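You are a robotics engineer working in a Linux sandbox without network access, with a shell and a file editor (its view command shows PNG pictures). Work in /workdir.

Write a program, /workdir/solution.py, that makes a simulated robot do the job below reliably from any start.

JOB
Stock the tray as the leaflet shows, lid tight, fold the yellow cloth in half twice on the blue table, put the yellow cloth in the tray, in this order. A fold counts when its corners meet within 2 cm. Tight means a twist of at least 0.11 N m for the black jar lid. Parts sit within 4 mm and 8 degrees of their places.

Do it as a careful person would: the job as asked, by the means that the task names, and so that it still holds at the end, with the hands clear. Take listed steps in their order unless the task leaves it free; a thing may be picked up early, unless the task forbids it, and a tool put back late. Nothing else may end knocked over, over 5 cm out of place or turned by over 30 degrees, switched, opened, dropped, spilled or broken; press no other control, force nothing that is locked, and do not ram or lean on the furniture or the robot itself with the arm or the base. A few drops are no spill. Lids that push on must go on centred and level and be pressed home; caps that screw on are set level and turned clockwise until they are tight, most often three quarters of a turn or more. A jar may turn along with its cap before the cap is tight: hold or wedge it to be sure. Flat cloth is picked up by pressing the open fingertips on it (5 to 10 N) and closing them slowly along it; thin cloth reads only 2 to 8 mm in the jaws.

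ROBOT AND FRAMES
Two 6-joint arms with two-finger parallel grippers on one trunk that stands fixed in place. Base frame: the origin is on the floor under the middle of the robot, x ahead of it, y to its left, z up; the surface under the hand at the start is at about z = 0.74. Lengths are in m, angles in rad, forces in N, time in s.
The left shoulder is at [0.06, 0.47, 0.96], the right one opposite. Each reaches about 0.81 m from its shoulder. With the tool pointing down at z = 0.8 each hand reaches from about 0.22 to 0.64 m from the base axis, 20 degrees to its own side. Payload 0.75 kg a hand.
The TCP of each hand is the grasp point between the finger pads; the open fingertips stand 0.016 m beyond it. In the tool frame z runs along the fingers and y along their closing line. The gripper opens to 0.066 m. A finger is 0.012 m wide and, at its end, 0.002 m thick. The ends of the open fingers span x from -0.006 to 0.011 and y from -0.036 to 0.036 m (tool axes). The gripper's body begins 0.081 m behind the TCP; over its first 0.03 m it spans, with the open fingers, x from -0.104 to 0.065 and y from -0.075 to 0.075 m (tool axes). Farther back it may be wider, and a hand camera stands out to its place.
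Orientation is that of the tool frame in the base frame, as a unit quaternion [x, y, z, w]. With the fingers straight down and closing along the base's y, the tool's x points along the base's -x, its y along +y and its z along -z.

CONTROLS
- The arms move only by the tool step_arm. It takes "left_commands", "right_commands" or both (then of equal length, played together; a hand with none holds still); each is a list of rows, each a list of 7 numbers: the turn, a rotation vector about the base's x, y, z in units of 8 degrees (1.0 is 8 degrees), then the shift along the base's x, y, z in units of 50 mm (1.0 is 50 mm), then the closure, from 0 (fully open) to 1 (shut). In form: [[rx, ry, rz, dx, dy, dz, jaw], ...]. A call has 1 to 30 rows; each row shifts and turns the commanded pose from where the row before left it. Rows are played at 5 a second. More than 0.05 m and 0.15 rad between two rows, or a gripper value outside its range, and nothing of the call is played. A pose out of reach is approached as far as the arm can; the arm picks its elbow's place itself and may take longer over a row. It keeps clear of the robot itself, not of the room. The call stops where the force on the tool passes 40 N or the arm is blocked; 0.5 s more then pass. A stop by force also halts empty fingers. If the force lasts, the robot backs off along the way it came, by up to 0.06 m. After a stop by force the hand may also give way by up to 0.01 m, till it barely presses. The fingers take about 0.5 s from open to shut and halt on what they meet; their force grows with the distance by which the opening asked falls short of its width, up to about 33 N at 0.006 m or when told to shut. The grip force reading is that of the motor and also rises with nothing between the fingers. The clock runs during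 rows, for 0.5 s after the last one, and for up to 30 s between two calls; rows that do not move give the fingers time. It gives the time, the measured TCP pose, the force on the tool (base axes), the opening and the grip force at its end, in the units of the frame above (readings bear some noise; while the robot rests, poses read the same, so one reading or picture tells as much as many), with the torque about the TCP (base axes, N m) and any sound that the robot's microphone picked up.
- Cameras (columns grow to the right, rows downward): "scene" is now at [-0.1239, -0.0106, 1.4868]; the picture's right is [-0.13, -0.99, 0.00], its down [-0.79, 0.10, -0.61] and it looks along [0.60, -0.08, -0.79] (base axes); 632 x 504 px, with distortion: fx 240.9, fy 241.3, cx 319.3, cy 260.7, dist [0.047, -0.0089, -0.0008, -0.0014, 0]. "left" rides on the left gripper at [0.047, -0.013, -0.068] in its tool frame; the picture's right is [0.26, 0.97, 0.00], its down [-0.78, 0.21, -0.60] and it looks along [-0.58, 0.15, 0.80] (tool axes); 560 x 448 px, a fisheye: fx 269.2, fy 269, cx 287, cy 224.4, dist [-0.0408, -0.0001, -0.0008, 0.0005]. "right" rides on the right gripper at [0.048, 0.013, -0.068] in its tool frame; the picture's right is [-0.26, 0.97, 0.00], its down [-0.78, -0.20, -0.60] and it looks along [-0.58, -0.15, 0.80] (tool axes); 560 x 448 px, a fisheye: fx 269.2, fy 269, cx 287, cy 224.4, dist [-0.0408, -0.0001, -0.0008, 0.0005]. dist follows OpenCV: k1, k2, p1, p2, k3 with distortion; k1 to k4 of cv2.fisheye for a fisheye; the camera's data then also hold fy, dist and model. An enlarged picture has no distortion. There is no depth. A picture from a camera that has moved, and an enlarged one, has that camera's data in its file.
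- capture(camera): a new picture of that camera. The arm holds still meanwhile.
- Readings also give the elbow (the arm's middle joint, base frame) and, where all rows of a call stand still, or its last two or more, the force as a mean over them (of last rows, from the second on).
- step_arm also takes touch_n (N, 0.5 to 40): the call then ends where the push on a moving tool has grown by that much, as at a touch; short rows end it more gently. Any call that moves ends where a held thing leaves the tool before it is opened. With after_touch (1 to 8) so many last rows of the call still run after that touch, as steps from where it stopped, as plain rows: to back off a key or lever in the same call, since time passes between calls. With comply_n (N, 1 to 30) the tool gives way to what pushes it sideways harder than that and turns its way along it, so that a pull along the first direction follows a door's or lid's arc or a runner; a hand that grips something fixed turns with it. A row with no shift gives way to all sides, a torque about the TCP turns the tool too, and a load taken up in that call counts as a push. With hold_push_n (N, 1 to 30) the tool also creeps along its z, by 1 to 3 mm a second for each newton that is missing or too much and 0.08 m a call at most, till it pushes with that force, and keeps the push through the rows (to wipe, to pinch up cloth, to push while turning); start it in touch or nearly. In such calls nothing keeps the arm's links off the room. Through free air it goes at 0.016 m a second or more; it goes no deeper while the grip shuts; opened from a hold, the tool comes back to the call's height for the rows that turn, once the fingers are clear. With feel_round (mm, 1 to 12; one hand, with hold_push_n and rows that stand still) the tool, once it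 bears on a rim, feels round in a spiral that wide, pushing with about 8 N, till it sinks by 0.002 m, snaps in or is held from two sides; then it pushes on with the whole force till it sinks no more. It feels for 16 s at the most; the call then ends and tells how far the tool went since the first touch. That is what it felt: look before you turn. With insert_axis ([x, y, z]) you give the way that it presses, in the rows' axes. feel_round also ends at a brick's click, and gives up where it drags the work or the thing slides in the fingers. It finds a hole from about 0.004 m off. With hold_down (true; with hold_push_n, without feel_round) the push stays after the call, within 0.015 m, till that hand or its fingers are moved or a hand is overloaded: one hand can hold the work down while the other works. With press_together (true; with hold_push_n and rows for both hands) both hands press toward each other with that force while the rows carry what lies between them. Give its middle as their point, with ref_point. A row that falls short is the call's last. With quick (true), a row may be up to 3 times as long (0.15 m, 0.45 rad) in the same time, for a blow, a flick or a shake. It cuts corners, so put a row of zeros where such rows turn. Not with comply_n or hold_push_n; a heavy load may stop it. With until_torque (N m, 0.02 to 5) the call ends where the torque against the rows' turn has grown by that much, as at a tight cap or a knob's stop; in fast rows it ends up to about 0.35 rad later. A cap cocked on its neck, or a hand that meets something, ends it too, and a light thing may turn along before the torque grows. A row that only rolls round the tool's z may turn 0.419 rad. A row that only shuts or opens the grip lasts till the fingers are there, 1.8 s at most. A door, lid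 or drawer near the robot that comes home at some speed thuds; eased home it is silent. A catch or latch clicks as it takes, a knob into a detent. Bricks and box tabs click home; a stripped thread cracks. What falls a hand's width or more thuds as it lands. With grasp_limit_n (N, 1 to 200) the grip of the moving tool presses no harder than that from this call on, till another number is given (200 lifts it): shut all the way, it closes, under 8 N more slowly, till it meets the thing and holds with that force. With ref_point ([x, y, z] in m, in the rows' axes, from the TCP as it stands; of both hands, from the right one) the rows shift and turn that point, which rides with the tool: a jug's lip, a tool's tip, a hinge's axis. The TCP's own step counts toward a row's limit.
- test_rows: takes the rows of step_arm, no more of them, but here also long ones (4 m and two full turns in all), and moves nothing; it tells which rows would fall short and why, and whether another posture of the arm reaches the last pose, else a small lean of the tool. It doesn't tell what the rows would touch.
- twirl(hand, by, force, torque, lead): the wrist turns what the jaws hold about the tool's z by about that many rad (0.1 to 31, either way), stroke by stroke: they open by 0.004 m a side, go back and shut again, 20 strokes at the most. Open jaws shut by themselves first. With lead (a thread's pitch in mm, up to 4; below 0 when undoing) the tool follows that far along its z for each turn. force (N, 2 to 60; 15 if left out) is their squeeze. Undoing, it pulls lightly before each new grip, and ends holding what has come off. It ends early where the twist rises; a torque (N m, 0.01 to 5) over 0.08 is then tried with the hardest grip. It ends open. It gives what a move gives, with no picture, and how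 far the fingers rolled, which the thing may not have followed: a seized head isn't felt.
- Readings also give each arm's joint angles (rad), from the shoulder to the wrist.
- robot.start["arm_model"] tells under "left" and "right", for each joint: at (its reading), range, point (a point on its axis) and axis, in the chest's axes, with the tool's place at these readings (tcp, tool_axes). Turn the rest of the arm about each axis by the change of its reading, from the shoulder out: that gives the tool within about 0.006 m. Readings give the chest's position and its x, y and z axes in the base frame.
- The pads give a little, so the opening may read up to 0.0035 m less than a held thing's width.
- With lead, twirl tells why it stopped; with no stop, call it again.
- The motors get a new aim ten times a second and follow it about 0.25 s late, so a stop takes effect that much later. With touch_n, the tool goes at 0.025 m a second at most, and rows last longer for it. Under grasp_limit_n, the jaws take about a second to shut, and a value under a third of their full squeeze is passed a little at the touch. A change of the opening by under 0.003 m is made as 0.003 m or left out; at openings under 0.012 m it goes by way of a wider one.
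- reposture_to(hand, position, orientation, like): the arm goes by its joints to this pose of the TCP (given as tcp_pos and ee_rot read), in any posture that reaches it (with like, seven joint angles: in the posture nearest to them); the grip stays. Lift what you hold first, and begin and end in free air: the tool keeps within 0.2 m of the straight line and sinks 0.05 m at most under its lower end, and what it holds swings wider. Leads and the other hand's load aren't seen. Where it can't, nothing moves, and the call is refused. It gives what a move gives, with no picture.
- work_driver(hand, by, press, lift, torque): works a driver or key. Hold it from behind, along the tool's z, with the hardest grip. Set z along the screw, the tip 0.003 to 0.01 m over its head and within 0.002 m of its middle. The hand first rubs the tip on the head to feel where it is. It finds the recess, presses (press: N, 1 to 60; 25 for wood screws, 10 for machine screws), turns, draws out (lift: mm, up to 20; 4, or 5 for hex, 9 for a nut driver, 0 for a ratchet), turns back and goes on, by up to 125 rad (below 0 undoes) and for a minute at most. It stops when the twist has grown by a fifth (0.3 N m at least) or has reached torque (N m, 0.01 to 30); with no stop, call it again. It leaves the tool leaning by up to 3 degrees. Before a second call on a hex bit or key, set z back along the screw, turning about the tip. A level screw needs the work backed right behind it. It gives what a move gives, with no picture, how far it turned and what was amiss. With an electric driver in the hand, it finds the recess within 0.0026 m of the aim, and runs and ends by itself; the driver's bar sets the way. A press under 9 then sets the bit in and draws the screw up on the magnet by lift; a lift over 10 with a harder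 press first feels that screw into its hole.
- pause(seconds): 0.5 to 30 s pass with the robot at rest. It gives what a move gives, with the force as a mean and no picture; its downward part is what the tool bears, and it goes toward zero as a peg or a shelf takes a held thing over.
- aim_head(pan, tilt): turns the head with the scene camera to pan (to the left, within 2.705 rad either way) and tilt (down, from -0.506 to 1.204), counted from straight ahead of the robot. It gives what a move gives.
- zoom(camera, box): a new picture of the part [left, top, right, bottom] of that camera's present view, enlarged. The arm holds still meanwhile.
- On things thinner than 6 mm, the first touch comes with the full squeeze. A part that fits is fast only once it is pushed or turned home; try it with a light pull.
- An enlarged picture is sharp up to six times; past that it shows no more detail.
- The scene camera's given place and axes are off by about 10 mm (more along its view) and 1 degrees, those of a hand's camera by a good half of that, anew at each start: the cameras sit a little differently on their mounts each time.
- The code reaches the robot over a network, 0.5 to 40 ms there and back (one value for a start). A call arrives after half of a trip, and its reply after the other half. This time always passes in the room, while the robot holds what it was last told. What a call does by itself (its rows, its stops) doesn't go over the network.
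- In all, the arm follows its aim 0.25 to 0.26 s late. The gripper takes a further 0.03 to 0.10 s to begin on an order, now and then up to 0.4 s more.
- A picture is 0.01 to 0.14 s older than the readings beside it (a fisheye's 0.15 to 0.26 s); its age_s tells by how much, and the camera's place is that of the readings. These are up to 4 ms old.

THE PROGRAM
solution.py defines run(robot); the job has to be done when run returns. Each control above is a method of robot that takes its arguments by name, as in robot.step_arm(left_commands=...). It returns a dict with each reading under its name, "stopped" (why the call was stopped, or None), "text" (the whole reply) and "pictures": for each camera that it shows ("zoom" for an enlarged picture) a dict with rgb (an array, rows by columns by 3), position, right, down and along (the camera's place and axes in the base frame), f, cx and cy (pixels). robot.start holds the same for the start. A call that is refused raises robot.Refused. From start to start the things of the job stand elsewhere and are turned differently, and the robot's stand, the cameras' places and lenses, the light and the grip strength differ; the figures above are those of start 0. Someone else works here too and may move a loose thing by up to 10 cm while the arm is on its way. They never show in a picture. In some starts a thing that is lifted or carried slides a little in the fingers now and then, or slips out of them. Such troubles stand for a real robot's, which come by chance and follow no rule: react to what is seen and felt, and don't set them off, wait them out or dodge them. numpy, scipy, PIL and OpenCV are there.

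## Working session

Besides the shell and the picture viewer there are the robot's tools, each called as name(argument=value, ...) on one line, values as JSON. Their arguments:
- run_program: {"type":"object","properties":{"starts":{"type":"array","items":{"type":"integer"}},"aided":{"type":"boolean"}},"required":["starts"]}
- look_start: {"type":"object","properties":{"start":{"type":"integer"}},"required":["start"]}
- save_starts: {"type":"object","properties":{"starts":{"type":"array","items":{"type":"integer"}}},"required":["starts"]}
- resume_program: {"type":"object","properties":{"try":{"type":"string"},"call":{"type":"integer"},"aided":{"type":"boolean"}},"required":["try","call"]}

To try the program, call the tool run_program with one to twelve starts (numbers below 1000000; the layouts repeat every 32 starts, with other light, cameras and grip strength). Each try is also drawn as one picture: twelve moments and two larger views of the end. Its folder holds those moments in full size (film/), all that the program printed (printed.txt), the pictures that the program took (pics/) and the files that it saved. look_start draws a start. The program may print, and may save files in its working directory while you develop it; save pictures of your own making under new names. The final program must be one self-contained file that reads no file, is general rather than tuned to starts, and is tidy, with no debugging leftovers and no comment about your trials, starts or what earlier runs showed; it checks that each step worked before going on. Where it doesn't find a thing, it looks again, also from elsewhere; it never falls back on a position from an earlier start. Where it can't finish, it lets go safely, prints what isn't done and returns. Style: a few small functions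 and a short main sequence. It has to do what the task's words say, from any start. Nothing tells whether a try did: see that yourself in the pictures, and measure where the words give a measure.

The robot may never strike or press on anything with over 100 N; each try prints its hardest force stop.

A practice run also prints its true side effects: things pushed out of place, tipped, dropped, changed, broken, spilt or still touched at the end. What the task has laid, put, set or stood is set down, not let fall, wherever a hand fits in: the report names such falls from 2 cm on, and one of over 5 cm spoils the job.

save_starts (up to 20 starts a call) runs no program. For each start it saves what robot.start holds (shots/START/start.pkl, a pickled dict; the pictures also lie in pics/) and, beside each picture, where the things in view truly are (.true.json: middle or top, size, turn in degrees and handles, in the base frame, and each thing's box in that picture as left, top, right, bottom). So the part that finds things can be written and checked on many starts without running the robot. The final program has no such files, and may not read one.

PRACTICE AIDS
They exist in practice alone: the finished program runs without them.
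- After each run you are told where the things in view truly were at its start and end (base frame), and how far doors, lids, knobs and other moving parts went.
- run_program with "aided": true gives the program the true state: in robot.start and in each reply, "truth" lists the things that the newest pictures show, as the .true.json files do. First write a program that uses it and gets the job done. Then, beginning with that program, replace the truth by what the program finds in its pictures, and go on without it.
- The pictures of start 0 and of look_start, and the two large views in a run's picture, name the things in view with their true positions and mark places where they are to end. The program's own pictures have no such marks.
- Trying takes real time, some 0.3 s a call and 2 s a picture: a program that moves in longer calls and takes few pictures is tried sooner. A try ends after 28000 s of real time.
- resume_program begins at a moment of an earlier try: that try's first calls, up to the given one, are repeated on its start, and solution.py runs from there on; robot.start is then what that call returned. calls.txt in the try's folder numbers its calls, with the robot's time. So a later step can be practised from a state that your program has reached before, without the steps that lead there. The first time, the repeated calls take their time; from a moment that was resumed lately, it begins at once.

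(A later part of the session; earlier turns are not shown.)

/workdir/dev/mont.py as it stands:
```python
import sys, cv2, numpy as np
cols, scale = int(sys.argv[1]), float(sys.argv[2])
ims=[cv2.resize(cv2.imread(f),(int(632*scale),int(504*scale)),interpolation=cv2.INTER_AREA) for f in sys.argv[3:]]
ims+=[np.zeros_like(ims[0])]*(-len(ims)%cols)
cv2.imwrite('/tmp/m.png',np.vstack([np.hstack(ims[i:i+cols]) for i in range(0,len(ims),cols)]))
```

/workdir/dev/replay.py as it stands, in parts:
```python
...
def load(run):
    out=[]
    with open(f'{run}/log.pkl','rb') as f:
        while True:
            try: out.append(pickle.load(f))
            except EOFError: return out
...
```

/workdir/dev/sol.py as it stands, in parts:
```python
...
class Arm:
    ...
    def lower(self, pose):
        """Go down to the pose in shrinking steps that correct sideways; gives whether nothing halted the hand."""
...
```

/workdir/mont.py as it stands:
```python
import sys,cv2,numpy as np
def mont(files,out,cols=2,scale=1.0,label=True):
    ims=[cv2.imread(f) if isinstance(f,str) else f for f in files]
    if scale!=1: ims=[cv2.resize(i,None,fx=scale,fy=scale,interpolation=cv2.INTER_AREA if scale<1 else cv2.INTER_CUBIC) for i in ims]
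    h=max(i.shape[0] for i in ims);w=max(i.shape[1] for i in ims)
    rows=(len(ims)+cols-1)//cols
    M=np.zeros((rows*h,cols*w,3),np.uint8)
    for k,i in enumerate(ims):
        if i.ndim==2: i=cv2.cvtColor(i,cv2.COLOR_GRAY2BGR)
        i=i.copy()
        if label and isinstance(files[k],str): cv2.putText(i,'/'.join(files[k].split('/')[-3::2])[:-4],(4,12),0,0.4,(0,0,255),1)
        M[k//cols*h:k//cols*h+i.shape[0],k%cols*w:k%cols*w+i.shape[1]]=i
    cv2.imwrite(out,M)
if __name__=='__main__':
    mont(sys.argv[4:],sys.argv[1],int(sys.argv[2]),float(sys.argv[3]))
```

```bash
cd /workdir; grep -E "^\[(5[0-9]|6[0-9]) " runs/042_start115/log.txt | cut -c1-200; python3 - <<'E'
import sys; sys.path.insert(0,'dev')
from replay import *
for e in load('runs/042_start115')[50:70]:
    r=e[3]; t=[x for x in r.get('truth') or [] if 'jar' in x['name'] and 'lid' not in x['name']]
    print(e[0],e[1],r.get('right_grip_width'),r.get('right_grip_force'),r.get('right_ft_force'),t and (t[0]['centre'],t[0]['tilt']),[l for l in r['text'].split('\n') if 'sound' in l.lower()])
E
grep -E "^\[(10[0-9]|11[0-9]|12[0-7]) " runs/042_start133/log.txt | cut -c1-200;  python3 dev/mont.py 4 0.8 runs/042_start115/p0052_right.png runs/042_start115/p0058_right.png runs/042_start115/p0071_zoom.png runs/042_start115/p0074_left.png runs/042_start133/p0111_right.png runs/042_start133/p0112_zoom.png runs/042_start133/p0127_zoom.png runs/042_start115/p0082_left.png
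```

```text
[50 t=70] move right [0.4849 0.0585 0.8311] [-3.1  1.3  7.4  0.8 -0.3  0.1] [-3.3 -3.8  2.2] 0.0609 
[52 t=71] take jar 0.91 [-0.6 -1.6  1. ] [-2.6  3.4 53.3 16.2  0.2  1.1]
[53 t=71] move right [0.4843 0.057  0.8216] [ 1.6 -2.4 -0.7 -0.2  0.1 -0.3] [ -8.5 -10.2   2.9] 0.0609 
[54 t=72] move right [0.4843 0.057  0.8081] [-0.5  0.7  1.3  0.1 -0.1  0.2] [2.1 1.4 3.3] 0.0609 
[55 t=73] move right [0.4843 0.057  0.8024] [-0.3 -0.5 -2.8 -0.3  0.4 -0.4] [-2.7 -2.2  3.8] 0.0609 
[56 t=74] move right [0.4843 0.057  0.7956] [ 0.2  1.5 -0.2  0.3 -0.3  0.1] [0.8 1.9 2.7] 0.0609 
[58 t=74] take jar 0.82 [ 0.3  0.1 -0.1] [ 0.1  1.6 11.9  6.7 -6.8  0. ]
[59 t=75] move right [0.4845 0.0571 0.7892] [-0.2  0.4  3.   0.1 -0.2  0.1] [-6.2 -7.6  2.4] 0.0609 
[60 t=76] move right [0.4845 0.0571 0.7877] [-0.3 -0.3 -0.8 -0.2  0.1  0.2] [-10.9 -11.    3.2] 0.0609 
[61 t=76] move right [0.4845 0.0571 0.7832] [ 0.5 -0.9  1.2  0.   0.1 -0.1] [1.2 2.7 2.5] 0.0609 
[63 t=79] move right [0.4851 0.056  0.8042] [-1.5 -2.4 -7.4 -0.5  0.3  0.1] [ 9.8 11.  -7.4] 0.0427 
[64 t=81] move right [ 0.5713 -0.1585  0.8535] [-82.2 197.6  -0.9  -2.3  -0.1 -25.9] [-9.9 -8.2  0.7] 0.0 stopped in row 5 (right hand): the held thing left the tool; the commanded pose is now the mea
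[65 t=84] move right [ 0.5713 -0.1585  0.844 ] [  5.2  -3.6 -11.1  -0.5  -0.1  -0.6] [-13.3  -4.3   1.3] 0.0 
[67 t=87] move right [ 0.5768 -0.1619  0.8533] [-0.7 -0.5 -1.8 -0.1  0.1 -0.1] [ 2.3  0.1 -4.6] 0.0543 
[68 t=88] move right [ 0.5761 -0.1624  0.9015] [-1.  -0.1 -0.1  0.  -0.1  0.1] [ 1.4  1.2 -5.1] 0.0543 
[69 t=91] move right [ 0.3  -0.45  1.06] [-0.9  2.9  4.6  0.2 -0.9  0.2] [5.2 0.2 1.8] 0.0543 
50 step_arm 0.0609 0.1 [-3.3, -3.8, 2.2] ([0.483, 0.062, 0.766], 0) []
51 step_arm 0.0609 0.1 [-11.0, -11.6, 0.8] ([0.483, 0.062, 0.766], 0) []
52 capture None None None ([0.483, 0.062, 0.766], 0) []
53 step_arm 0.0609 0.0 [-8.5, -10.2, 2.9] ([0.483, 0.062, 0.766], 0) []
54 step_arm 0.0609 0.1 [2.1, 1.4, 3.3] ([0.483, 0.062, 0.766], 0) []
55 step_arm 0.0609 0.1 [-2.7, -2.2, 3.8] ([0.483, 0.062, 0.766], 0) []
56 step_arm 0.0609 0.1 [0.8, 1.9, 2.7] ([0.483, 0.062, 0.766], 0) []
57 step_arm 0.0609 0.0 [3.0, 3.6, 2.6] ([0.483, 0.062, 0.766], 0) []
58 capture None None None ([0.483, 0.062, 0.766], 0) []
59 step_arm 0.0609 0.0 [-6.2, -7.6, 2.4] ([0.483, 0.062, 0.766], 0) []
60 step_arm 0.0609 0.1 [-10.9, -11.0, 3.2] ([0.483, 0.062, 0.766], 0) []
61 step_arm 0.0609 0.0 [1.2, 2.7, 2.5] ([0.483, 0.062, 0.766], 0) []
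62 step_arm 0.0427 26.0 [-9.7, -10.0, 3.8] ([0.483, 0.062, 0.766], 0) []
63 step_arm 0.0427 26.0 [9.8, 11.0, -7.4] ([0.482, 0.059, 0.779], 1) []
64 step_arm 0.0 20.6 [-9.9, -8.2, 0.7] ([0.447, 0.08, 0.762], 90) []
65 step_arm 0.0 20.2 [-13.3, -4.3, 1.3] ([0.447, 0.079, 0.762], 90) []
66 step_arm 0.0543 0.0 [-12.8, -4.3, 1.7] ([0.447, 0.079, 0.762], 90) []
67 step_arm 0.0543 0.1 [2.3, 0.1, -4.6] ([0.447, 0.079, 0.762], 90) []
68 step_arm 0.0543 0.0 [1.4, 1.2, -5.1] ([0.447, 0.079, 0.762], 90) []
69 step_arm 0.0543 0.0 [5.2, 0.2, 1.8] ([0.447, 0.079, 0.762], 90) []
[100 t=119] move right [0.3409 0.1412 0.7565] [ 0.6  0.1  1.7  0.   0.1 -0.2] [ -7.1 -16.7   5.2] 0.0616 
[101 t=120] move right [0.3409 0.1412 0.7565] [ 0.7  0.6  1.6  0.  -0.1 -0. ] [-0.4 -1.8  5.8] 0.0616 
[102 t=121] move right [0.3409 0.1412 0.7565] [ 1.   0.9  1.   0.1 -0.3  0.1] [ 1.7  4.1 11.4] 0.0616 
[104 t=124] move right [0.3493 0.1394 0.7778] [-12.    0.4 -11.2  -0.9   0.9   0.4] [ 7.4 17.6 -6.9] 0.0446 
[105 t=127] move right [ 0.57   -0.1021  0.8597] [ 1.7 -0.5  1.3  0.1 -0.  -0.2] [10.6  6.8 -4.3] 0.0446 
[106 t=128] move right [ 0.57   -0.1021  0.8514] [-1.1  0.5  4.6  0.1 -0.2  0.1] [3.3 2.2 3.2] 0.0446 
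[107 t=129] move right [ 0.57   -0.1021  0.8488] [-1.3  0.4 -2.3 -0.3  0.2  0.1] [-10.1  -7.4   2.4] 0.0446 
[108 t=129] move right [ 0.57   -0.1021  0.8425] [ 1.2  0.1  3.1  0.2 -0.4 -0.1] [2.1 1.4 3.4] 0.0446 
[109 t=130] move right [ 0.57   -0.1021  0.8417] [-0.7 -1.9 -4.2 -0.4  0.6 -0.2] [-7.8 -6.3  1.7] 0.0446 
[112 t=131] held lid 0.0 0.55 [-0.7 -1.  -1.1  0.4 -0.2 -0.2]
[112 t=131] held lid 0.007 0.26 [  2.5  -0.5   6.6   0.  -10.   -0. ]
[113 t=132] move right [ 0.5696 -0.1014  0.8289] [ 0.3 -0.1  1.8  0.1  0.1 -0.2] [-3.8 -1.5  2.6] 0.0446 
[114 t=133] move right [ 0.5696 -0.1014  0.8256] [ 0.5  0.7  0.4 -0.  -0.1  0.4] [-2.8 -2.4  3. ] 0.0446 
[115 t=133] move right [ 0.5696 -0.1014  0.822 ] [ 1.2  1.3  0.2  0.5 -0.4  0.2] [1.8 1.5 3.9] 0.0446 
[116 t=134] move right [ 0.5696 -0.1014  0.8204] [ 0.4 -1.1  0.8 -0.1 -0.  -0.2] [-6.  -5.5  1.5] 0.0446 
[117 t=135] move right [ 0.5696 -0.1014  0.8172] [ 0.6  0.   2.2  0.1 -0.2  0.1] [-7.3 -4.4  5.2] 0.0446 
[118 t=136] move right [ 0.5696 -0.1014  0.8154] [ 1.7  1.1  3.5  0.6 -0.5 -0.1] [-4.9 -5.   7.2] 0.0446 
[119 t=136] move right [ 0.5696 -0.1014  0.8149] [ 1.2  1.   4.   0.3 -0.4 -0.5] [-5.  -5.   8.9] 0.0446 
[120 t=137] move right [ 0.5696 -0.1014  0.8148] [ 1.7  1.2  3.1  0.3 -0.2 -0.2] [-6.4 -4.4 10.9] 0.0446 
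[120 t=137] put lid [ 1.7  1.2  3.5  5.2 -3.3 -4.3]
[123 t=142] move right [ 0.5735 -0.099   0.8405] [ 1.1  2.2 -1.1  0.1  0.6  0.4] [ 1.4  0.2 -5.8] 0.0554 
[124 t=142] move right [ 0.5745 -0.0968  0.8894] [-0.4 -1.3  1.   0.  -0.1 -0.3] [ 0.9  0.4 -5.5] 0.0554 
[125 t=145] move right [ 0.3  -0.45  1.06] [ 2.7  3.9  4.7  0.1 -1.4  0.2] [6.8 0.7 3.1] 0.0554 
[126 t=145] tray [0.9112] [-0.2 -0.2  0.1]
[127 t=145] seated lid 0.62 [ 1.6  1.6  1.4 -0.9  0.7  0. ] [0.6997]
```

View /tmp/m.png

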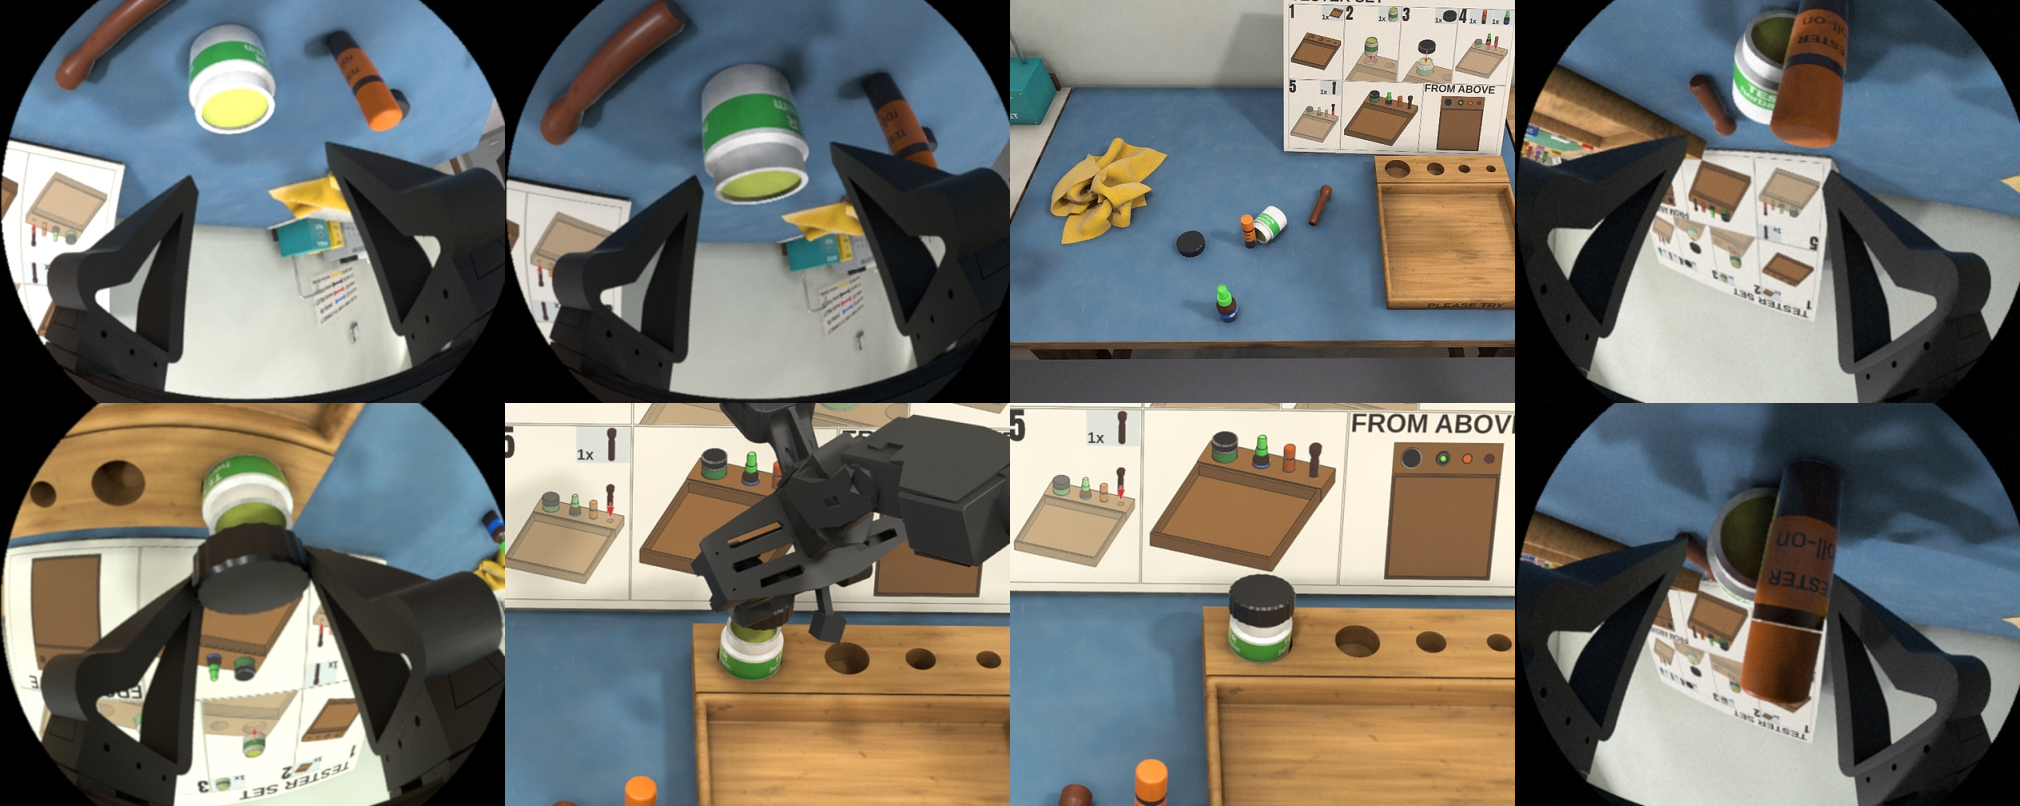

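```bash
cd /workdir && wc -l src/*.py && cat src/10_geometry.py src/20_view.py src/30_arm.py
```

```text
   94 src/10_geometry.py
  145 src/20_view.py
  258 src/30_arm.py
   80 src/40_tray.py
  144 src/50_parts.py
  209 src/60_bench.py
  292 src/70_stock.py
  110 src/80_cloth.py
  408 src/85_handling.py
   43 src/90_main.py
 1783 total
from collections import namedtuple
from functools import cached_property

import cv2
import numpy as np
from scipy.spatial import ConvexHull, cKDTree
from scipy.spatial.transform import Rotation

TABLE = 0.74  # height of the table top; the arms are calibrated against it
UP = np.array([0.0, 0.0, 1.0])


class Trouble(Exception):
    """A step could not be done."""


# ---------------------------------------------------------------- geometry

def unit(v):
    v = np.asarray(v, float)
    return v / (np.linalg.norm(v, axis=-1, keepdims=True) + 1e-12)


def length(v):
    return np.linalg.norm(v, axis=-1)


def frame(at=(0, 0, 0), turn=(0, 0, 0)):
    """4 x 4 pose from a place and a rotation vector."""
    pose = np.eye(4)
    pose[:3, :3] = cv2.Rodrigues(np.array(turn, float))[0]
    pose[:3, 3] = at
    return pose


def turn_of(pose):
    return Rotation.from_matrix(pose[:3, :3]).as_rotvec()


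def apply(pose, points):
    return np.asarray(points, float) @ pose[:3, :3].T + pose[:3, 3]


def inv(pose):
    return np.linalg.inv(pose)


def shifted(pose, by):
    return frame(by) @ pose


def raised(pose, by):
    return shifted(pose, by * UP)


def nudged(pose, x):
    """The pose shifted by x[:3] and turned about its own origin by x[3:], in base axes."""
    return frame(pose[:3, 3] + x[:3], x[3:]) @ frame(-pose[:3, 3]) @ pose


def gap(start, end):
    """The nudge that takes start to end."""
    return np.r_[end[:3, 3] - start[:3, 3], turn_of(end @ inv(start))]


def tool(at, heading=0.0, lean=0.0):
    """Tool pose whose fingers point down, leaning by `lean` towards `heading` (degrees)."""
    return frame(at, np.radians(heading) * UP) @ frame(turn=(0, np.radians(180 - lean), 0))


def bearing(v):
    return np.degrees(np.arctan2(v[1], v[0]))


def towards(degrees):
    return np.array([np.cos(np.radians(degrees)), np.sin(np.radians(degrees)), 0.0])


def wrapped(degrees):
    return (degrees + 180) % 360 - 180


def solve(residual, x, spread, rounds=3, tolerance=np.inf):
    """Robust Gauss-Newton with a zero-mean prior; gives the solution and its information."""
    x, spread = np.array(x, float), np.asarray(spread, float)
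    for _ in range(rounds):
        r = residual(x)
        slope = np.stack([(residual(x + d) - r) / 1e-4 for d in np.diag(spread * 1e-4)], 1)
        weighted = slope.T / (1 + (r / tolerance) ** 2)
        information = weighted @ slope + np.eye(len(x))
        x -= spread * np.linalg.solve(information, weighted @ r + x / spread)
    return x, information / np.outer(spread, spread)


# ---------------------------------------------------------------- pictures

COLOURS = {"table": (90, 130, 165), "white": (190, 203, 198), "balm": (220, 240, 125), "green": (67, 135, 93),
           "lime": (95, 215, 102), "brown": (56, 53, 55), "label": (38, 87, 170), "orange": (190, 114, 67),
           "wood": (92, 61, 48), "black": (51, 55, 58), "cloth": (205, 180, 75)}


def stated_pose(picture):
    pose = frame(picture["position"])
    axes = np.array([picture["right"], picture["down"], picture["along"]]).T
    pose[:3, :3] = Rotation.from_matrix(axes).as_matrix()
    return pose


class View:
    """A picture together with the corrected pose of its camera."""

    def __init__(self, picture, correction, hand=None, width=0.0):
        self.picture, self.hand, self.width = picture, hand, width
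        self.rgb = np.asarray(picture["rgb"], np.float32)
        self.smooth = blur(self.rgb, 0.9)
        self.pose = correction @ stated_pose(picture)
        self.eye, self.maps = self.pose[:3, 3], {}

    @cached_property
    def plain(self):
        """The picture in a standard light, going by the colour that the blue table shows."""
        pixels = self.project(plane_grid((0.3, -0.4), (0.7, 0.45), 0.005, TABLE))
        rgb = sample(self.smooth, pixels)[self.contains(pixels)]
        blueness = rgb[:, 2] / (rgb[:, 0] + 10)
        table = rgb[blueness > max(0.85 * np.percentile(np.r_[blueness, 0], 90), 1)]
        return np.float32(self.smooth * COLOURS["table"] / np.median(table, 0)) if len(table) > 30 else self.smooth

    def likeness(self, name):
        """How much each pixel looks like a colour, from 0 to 1."""
        if name not in self.maps:
            have, want = self.plain + 15, np.add(COLOURS[name], 15)
            tint = length(have / have.sum(-1, keepdims=True) - want / want.sum())
            shade = np.log(have.sum(-1) / want.sum())
            self.maps[name] = np.float32(np.exp(-(tint / 0.08) ** 2 - (shade / 0.8) ** 2))
        return self.maps[name]

    def project(self, points):
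        p = self.picture
        x, y, z = np.moveaxis((np.asarray(points, float) - self.eye) @ self.pose[:3, :3], -1, 0)
        k = p.get("dist")
        if p.get("model") == "fisheye":
            r = np.hypot(x, y) + 1e-12
            angle = np.arctan2(r, z)
            scale = angle * np.polyval([k[3], k[2], k[1], k[0], 1], angle ** 2) / r
            a, b = x * scale, y * scale
        else:
            a, b = x / np.maximum(z, 1e-3), y / np.maximum(z, 1e-3)
            if k is not None:
                r2 = np.minimum(a * a + b * b, 3.0)
                scale = np.polyval([k[4], k[1], k[0], 1], r2)
                a, b = (a * scale + 2 * k[2] * a * b + k[3] * (r2 + 2 * a * a),
                        b * scale + 2 * k[3] * a * b + k[2] * (r2 + 2 * b * b))
        return np.stack([p["cx"] + p["f"] * a, p["cy"] + p.get("fy", p["f"]) * b], -1)

    def contains(self, pixels):
        size = np.array(self.rgb.shape[1::-1])
        inside = np.all((pixels > 2) & (pixels < size - 3), axis=-1)
        if self.picture.get("model") == "fisheye":
            inside &= length(pixels - size / 2) < 0.49 * size[0]
        return inside

    def hidden(self, points):
        """Which of these points lie behind the fingers of the hand that goes with this view."""
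        if self.hand is None:
            return np.zeros(np.shape(points)[:-1], bool)
        points, eye = apply(inv(self.hand), points), apply(inv(self.hand), self.eye)
        ray = unit(points - eye)[..., None, :]
        near = np.maximum(-ray @ eye - 0.075, 0.03)
        steps = np.minimum(near + np.arange(0, 0.11, 0.004), length(points - eye)[..., None])
        return hand_distance(eye + ray * steps[..., None], self.width).min(-1) < 0.0015


def sample(image, pixels):
    """Bilinear values of an image at an array of pixel positions."""
    count = pixels[..., 0].size
    flat = np.zeros((-count % 1024 + count, 2), np.float32)
    flat[:count] = pixels.reshape(-1, 2)
    values = cv2.remap(image, flat.reshape(-1, 1024, 2), None, cv2.INTER_LINEAR, borderMode=cv2.BORDER_REPLICATE)
    return values.reshape(len(flat), -1)[:count].reshape(pixels.shape[:-1] + image.shape[2:])


def blur(image, sigma):
    return cv2.GaussianBlur(np.asarray(image, np.float32), (0, 0), sigma)


def largest(mask):
    """The largest patch of a mask, without specks and threads."""
    count, labels, stats, _ = cv2.connectedComponentsWithStats(cv2.morphologyEx(np.uint8(mask), cv2.MORPH_OPEN, np.ones((3, 3))))
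    return np.uint8(labels == 1 + stats[1:, cv2.CC_STAT_AREA].argmax() if count > 1 else labels)


def plane_grid(low, high, step, z):
    xs, ys = (np.arange(a, b, step) for a, b in zip(low, high))
    return np.stack(np.meshgrid(xs, ys, [z], indexing="ij"), -1)[:, :, 0]


def edge_pixels(view, edges, pose):
    """Picture positions and inward normals of a shape's edge points."""
    points, along, inward = edges[:3]
    at, ahead, inside = (view.project(apply(pose, points + 1e-4 * d)) for d in (0, along, inward))
    normal = unit((ahead - at)[:, ::-1] * [1, -1])
    return at, normal * np.sign(((inside - at) * normal).sum(1))[:, None]


def find_edges(view, shape, pose, reach):
    """For each edge point of the shape, the best matching picture edge within `reach` pixels."""
    edges = shape.edges(apply(inv(pose), view.eye), reach)
    at, normal = edge_pixels(view, edges, pose)
    steps = np.arange(-reach - 1, reach + 1.01, 0.5)
    strength = shape.contrast(sample(view.smooth, at[:, None] + steps[:, None] * normal[:, None]), edges, reach)
    steps = steps[1:-1]
    best = (strength * np.exp(-0.3 * (steps / reach) ** 2)).argmax(1)
    inner = np.clip(best, 1, len(steps) - 2)
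    before, peak, after = (strength[np.arange(len(at)), inner + d] for d in (-1, 0, 1))
    offset = steps[inner] + 0.5 * np.clip((after - before) / np.maximum(2 * (2 * peak - before - after), 1e-3), -1, 1)
    seen = view.contains(at) & ~view.hidden(apply(pose, edges[0]))
    found = seen & (best == inner) & (peak > 4)
    targets = at + (offset - edges[3])[:, None] * normal
    return edges[0][found], targets[found], normal[found], seen.sum()


def fit_shape(views, shape, place, spread, x=None, reaches=(8, 5, 3, 2)):
    """Fit x so that the shape at the poses place(x), one for each view, lies on the pictures' edges.

    Gives x and, for each view, the share of the shape's visible edges that match.
    """
    x = np.zeros(len(spread)) if x is None else x
    for reach in reaches:
        matches = [find_edges(view, shape, pose, reach) for view, pose in zip(views, place(x))]

        def misses(x):
            return [((view.project(apply(pose, points)) - targets) * normals).sum(1)
                    for view, pose, (points, targets, normals, _) in zip(views, place(x), matches)]

        noise = max(1.0, reach / 2)
        x = solve(lambda x: np.concatenate(misses(x)) / noise, x, spread, 3, 0.5)[0]
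    return x, np.array([(np.abs(miss) < 1.2).sum() / max(match[3], 30) for miss, match in zip(misses(x), matches)])


# ---------------------------------------------------------------- arms

OPEN = 0.066
WRIST, REACH = (0, 0, -0.2), 0.594  # the wrist in tool axes, and how far from the shoulder it may go
PINCH, TIPS = np.array([0.002, 0, 0.01]), np.array([0.002, 0, 0.016])  # in tool axes: where the fingers hold, and end
BODY = np.array([(-0.12, 0, -0.081), (0.068, 0, -0.058), (0, 0.078, -0.08), (0, -0.078, -0.08)])  # its corners
JOINTS = [0, 1, 3, 4, 5, 6]
SLACK = np.array([1.5, 13, 5, 2, 2.5, 1.5]) * 1e-3  # how far friction lets each joint trail its aim (rad)
STIFFNESS = np.array([60, 265, 227, 10, 37, 10])  # of each joint (N m/rad)
# spread of an arm's errors: joint zeros, place and turn of its base, place and turn of its camera
ARM_SPREAD = np.r_[0.03, 0.02, 0.02, 0.08, 0.04, 0.05, [0.004] * 3, [0.01] * 3, [0.006] * 3, [0.008] * 3]


def closure_for(width):
    return float(np.clip(1 - width / OPEN, 0, 1))


def hand_distance(points, width):
    """Rough distance of points (tool axes) from a gripper that is open by `width`."""
    x, y, z = np.moveaxis(points, -1, 0)
    y, back = np.abs(y), 0.016 - z
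    out = y - width / 2

    def box(x0, x1, half, z0, z1):
        return np.max([x0 - x, x - x1, y - half, z0 - z, z - z1], 0)

    fingers = np.max([-back, back - 0.1, -out, 0.9 * (out - np.minimum(0.003 + 0.48 * back, 0.04)),
                      -x - 0.006 - 0.2 * back, 0.9 * (x - np.minimum(0.007 + 0.45 * back, 0.035))], 0)
    return np.min([fingers, box(-0.035, 0.04, 0.078, -0.25, -0.08), box(0.035, 0.068, 0.028, -0.1, -0.058),
                   box(-0.12, 0, 0.026, -0.15, -0.081)], 0)


class Arm:
    """One arm: its calibrated kinematics and its moves. All poses are true poses, not readings."""

    def __init__(self, robot, side):
        self.robot, self.side = robot, side
        model = robot.start["arm_model"][side]
        chest = np.array(robot.start["chest position"])
        self.zero = np.array(model["at"])[JOINTS]
        self.pivots = np.array(model["point"])[JOINTS] + chest
        self.axes = unit(np.array(model["axis"])[JOINTS])
        self.home = frame(model["tcp"] + chest, Rotation.from_matrix(np.array(model["tool_axes"]).T).as_rotvec())
        self.shoulder = self.pivots[1]
        self.sign = np.sign(self.shoulder[1])
        self.limits = np.array(model["range"])[JOINTS] + [0.04, -0.04]
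        self.limits[2, 0] = 0.6  # never quite stretched out
        self.error = np.zeros(len(ARM_SPREAD))
        self.camera = inv(self.read_pose(robot.start)) @ stated_pose(robot.start["pictures"][side])
        self.reply, self.closure, self.drive, self.push = robot.start, 0.0, np.zeros(6), 0.0

    def read_pose(self, reply):
        return frame(reply[self.side + "_tcp_pos"], Rotation.from_quat(reply[self.side + "_ee_rot"]).as_rotvec())

    def chain(self, q):
        """Nominal tool pose and Jacobian at the joint angles q."""
        pose, pivots, axes = np.eye(4), [], []
        for pivot, axis, angle in zip(self.pivots, self.axes, q - self.zero):
            pivots.append(apply(pose, pivot))
            axes.append(pose[:3, :3] @ axis)
            link = frame(turn=axis * angle)
            link[:3, 3] = pivot - link[:3, :3] @ pivot
            pose = pose @ link
        pose = pose @ self.home
        return pose, np.vstack([np.cross(axes, pose[:3, 3] - np.array(pivots)).T, np.transpose(axes)])

    def base(self, error):
        return frame(self.shoulder + error[6:9], error[9:12]) @ frame(-self.shoulder)

    def correction(self, q, error):
        """What turns a pose read at the joint angles q into the true one."""
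        return self.base(error) @ self.chain(q + error[:6])[0] @ inv(self.chain(q)[0])

    def camera_correction(self, q, error):
        read = self.chain(q)[0]
        mount = nudged(self.camera, error[12:]) @ inv(self.camera)
        return self.correction(q, error) @ read @ mount @ inv(read)

    @property
    def q(self):
        return np.array(self.reply[self.side + "_joint angles"])[JOINTS]

    @property
    def pose(self):
        return self.correction(self.q, self.error) @ self.read_pose(self.reply)

    @property
    def width(self):
        return self.reply[self.side + "_grip_width"]

    @property
    def force(self):
        return np.array(self.reply[self.side + "_ft_force"])

    def pose_at(self, q):
        return self.base(self.error) @ self.chain(q + self.error[:6])[0]

    def joints_for(self, pose, q=None):
        """Joint readings at which the tool has this pose, searched from q, and whether it gets there."""
        pose = inv(self.base(self.error)) @ pose
        if q is None:
            wrist, sense = apply(pose, WRIST) - self.shoulder, self.axes[0, 2]
            elbow = 0.2 + 2 * np.arccos(min(length(wrist) / 0.606, 0.99))
            shoulder = 1.47 - elbow / 2 - np.arcsin(wrist[2] / length(wrist))
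            q = np.array([np.radians(bearing(wrist)) * sense, shoulder, elbow, 0, 0, 0])
            q[3:] = Rotation.from_rotvec(turn_of(inv(self.chain(q)[0]) @ pose)).as_euler("ZYZ") * [sense, 1, sense]
        else:
            q = q + self.error[:6]
        for _ in range(20):
            now, jacobian = self.chain(q)
            miss = gap(now, pose)
            if length(miss) < 1e-5:
                break
            step = np.linalg.solve(jacobian.T @ jacobian + 1e-5 * np.eye(6), jacobian.T @ miss)
            q = q + step * min(1, 0.4 / np.abs(step).max())
        return q - self.error[:6], length(miss) < 1e-3

    def stretch(self, pose):
        return length(apply(pose, WRIST) - self.shoulder)

    def strain(self, pose):
        """How awkward this pose is for the arm: 0 at ease, infinite out of reach."""
        if not 0.22 < self.stretch(pose) < REACH:
            return np.inf
        q, found = self.joints_for(pose)
        if not found or q[4] < 0.25 or np.any(q < self.limits[:, 0]) or np.any(q > self.limits[:, 1]):
            return np.inf
        return max(self.stretch(pose) - 0.55, 0) * 25 + max(0.6 - q[4], 0) * 3 + (q[3] / 2) ** 2 + (q[5] / 2.5) ** 2

    def within_reach(self, pose):
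        out = apply(pose, WRIST) - self.shoulder
        level = length(out[:2])
        return shifted(pose, -np.r_[out[:2], 0] / level * max(level - np.sqrt((REACH - 0.002) ** 2 - out[2] ** 2), 0))

    def swing(self, start, end):
        """Poses on the way from start to end when the joints turn evenly."""
        a, b = self.joints_for(start, self.q)[0], self.joints_for(end)[0]
        way = gap(start, end)
        count = int(max(length(way[:3]) / 0.04, np.abs(b - a).max() / 0.13, length(way[3:]) / 0.13)) + 1
        return [self.pose_at(a + (b - a) * k / count) for k in range(count + 1)]

    def aim(self, q):
        """The commanded pose that holds the joints at q against sag, friction and what the hand pushes down on."""
        sag = np.array([0, -0.012 - 0.016 * np.sin(q[1] + 0.2), -0.01, 0, 0.002, 0])
        bend = -self.push * self.chain(q)[1][2] / STIFFNESS if self.push else 0
        return self.chain(q + sag + bend + SLACK * self.drive)[0]

    def rows(self, poses, counts, push=0.0):
        """Rows that take the tool through these poses, with so many rows for each, pushing down with this force."""
        true, q, rows = self.pose, self.joints_for(self.pose, self.q)[0], []
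        aim, self.push = self.aim(q), push
        for pose, count in zip(poses, counts):
            for k in range(1, count + 1):
                before, q = q, self.joints_for(nudged(true, gap(true, pose) * k / count), q)[0]
                self.drive = np.where(np.abs(q - before) > 0.001, np.sign(q - before), self.drive)
                step, aim = gap(aim, self.aim(q)), self.aim(q)
                parts = int(max(length(step[:3]) / 0.049, length(step[3:]) / 0.145)) + 1
                rows += [np.r_[step[3:] / np.radians(8), step[:3] / 0.05] / parts] * parts
            true = pose
        return [[*map(float, row), self.closure] for row in rows]

    def counts(self, poses, speed):
        """How many rows each leg through the poses takes at this speed."""
        ways = [gap(start, end) for start, end in zip([self.pose, *poses], poses)]
        return [int(max(length(way[:3]) * 5, length(way[3:]) * 1.6) / speed) + 1 for way in ways]

    def play(self, rows, **options):
        return play_both({self: rows}, **options)

    def rest(self, count=1):
        return [[0.0] * 6 + [self.closure]] * count

    def move(self, *poses, speed=0.2, **options):
        """Go through the poses in straight lines; gives why the move was stopped, if it was."""
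        stopped = self.play(self.rows(poses, self.counts(poses, speed)), **options)
        trace("move", self.side, np.round(poses[-1][:3, 3], 4), np.round(gap(poses[-1], self.pose) * ([1e3] * 3 + [57] * 3), 1), self.force, self.width, stopped or "")  #DEV
        return stopped

    def lower(self, pose):
        """Go down to the pose in shrinking steps that correct sideways; gives whether nothing halted the hand."""
        stalls = 0
        while (height := self.pose[2, 3] - pose[2, 3]) > 0.0012 and stalls < 3:
            down, push = min(height, max(height / 2, 0.004), 0.015), self.force[2]
            stopped = self.move(raised(pose, height - down), speed=0.08)
            stalled = self.pose[2, 3] - pose[2, 3] > height - 0.3 * down
            stalls = 3 if stopped or stalled and self.force[2] > max(push, 0) + 10 else (stalls + 1) * stalled
        return height < 0.004

    def rise(self, height):
        """Come up off what the hand bears on: at first the arm only unbends."""
        start, back = self.pose, unit(self.give(UP))
        for _ in range(4):
            if self.pose[2, 3] < start[2, 3] + 0.001:
                self.move(shifted(self.pose, 0.009 * back), speed=0.1)
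        self.move(raised(start, height), speed=0.1)

    def way(self, direction):
        """A true direction in the axes of the rows."""
        q = self.joints_for(shifted(self.pose, 0.005 * direction), self.q)[0]
        return unit(gap(self.chain(self.joints_for(self.pose, self.q)[0])[0], self.chain(q)[0])[:3])

    def give(self, force):
        """How far beyond a thing the tool must be aimed to push on it with this force."""
        slopes = self.chain(self.q)[1][:3]
        return slopes @ (force @ slopes / STIFFNESS)

    def press(self, force, rows=None, **options):
        """Bear down with this force, at rest or through the rows; being soft, the arm is aimed aslant for it."""
        axis = self.way(-UP) if "feel_round" in options else unit(self.give(-UP))
        stopped = self.play(rows or self.rest(5), hold_push_n=force, insert_axis=axis.tolist(), **options)
        trace("press", self.side, np.round(self.pose[:3, 3], 4), self.force, self.reply[self.side + "_ft_torque"], self.width, (stopped or "")[:70])  #DEV
        self.drive[1] = 1
        return stopped

    def ease(self):
        """Take the push away again, without lifting."""
        for _ in range(4):
            if self.force[2] > 5:
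                self.play([[0.0, 0.0, 0.0, *map(float, self.give(UP * min(self.force[2] - 2, 12)) / 0.05), self.closure]])

    def grip(self, width, wait=4, **options):
        self.closure = closure_for(width)
        self.play(self.rest(wait), **options)
        return self.width

    def look(self, box=None):
        self.play(self.rest())
        q = self.q
        if box is None:
            picture = self.robot.capture(camera=self.side)["pictures"][self.side]
        else:
            picture = self.robot.zoom(camera=self.side, box=box)["pictures"]["zoom"]
        view = View(picture, self.camera_correction(q, self.error), self.pose, self.width)
        view.q = q
        return view


def play_both(rows, **options):
    """Play each arm's rows at once; gives why they were stopped, if they were."""
    most = max(map(len, rows.values()))
    for i in range(0, most, 30):
        reply = next(iter(rows)).robot.step_arm(**options, **{
            arm.side + "_commands": (rows[arm] + arm.rest(most))[i:min(i + 30, most)] for arm in rows})
        for arm in rows:
            arm.reply = reply
        if reply["stopped"]:
            break
    return reply["stopped"]


def together(paths, speed=0.2, **options):
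    """Take both hands through their poses at once; `paths` gives equally many for each arm."""
    counts = np.max([arm.counts(poses, speed) for arm, poses in paths.items()], 0)
    stopped = play_both({arm: arm.rows(poses, counts) for arm, poses in paths.items()}, **options)
    for arm, poses in paths.items(): trace("move2", arm.side, np.round(poses[-1][:3, 3], 4), np.round(gap(poses[-1], arm.pose) * ([1e3] * 3 + [57] * 3), 1), arm.force, arm.width, stopped or "")  #DEV
    return stopped
```

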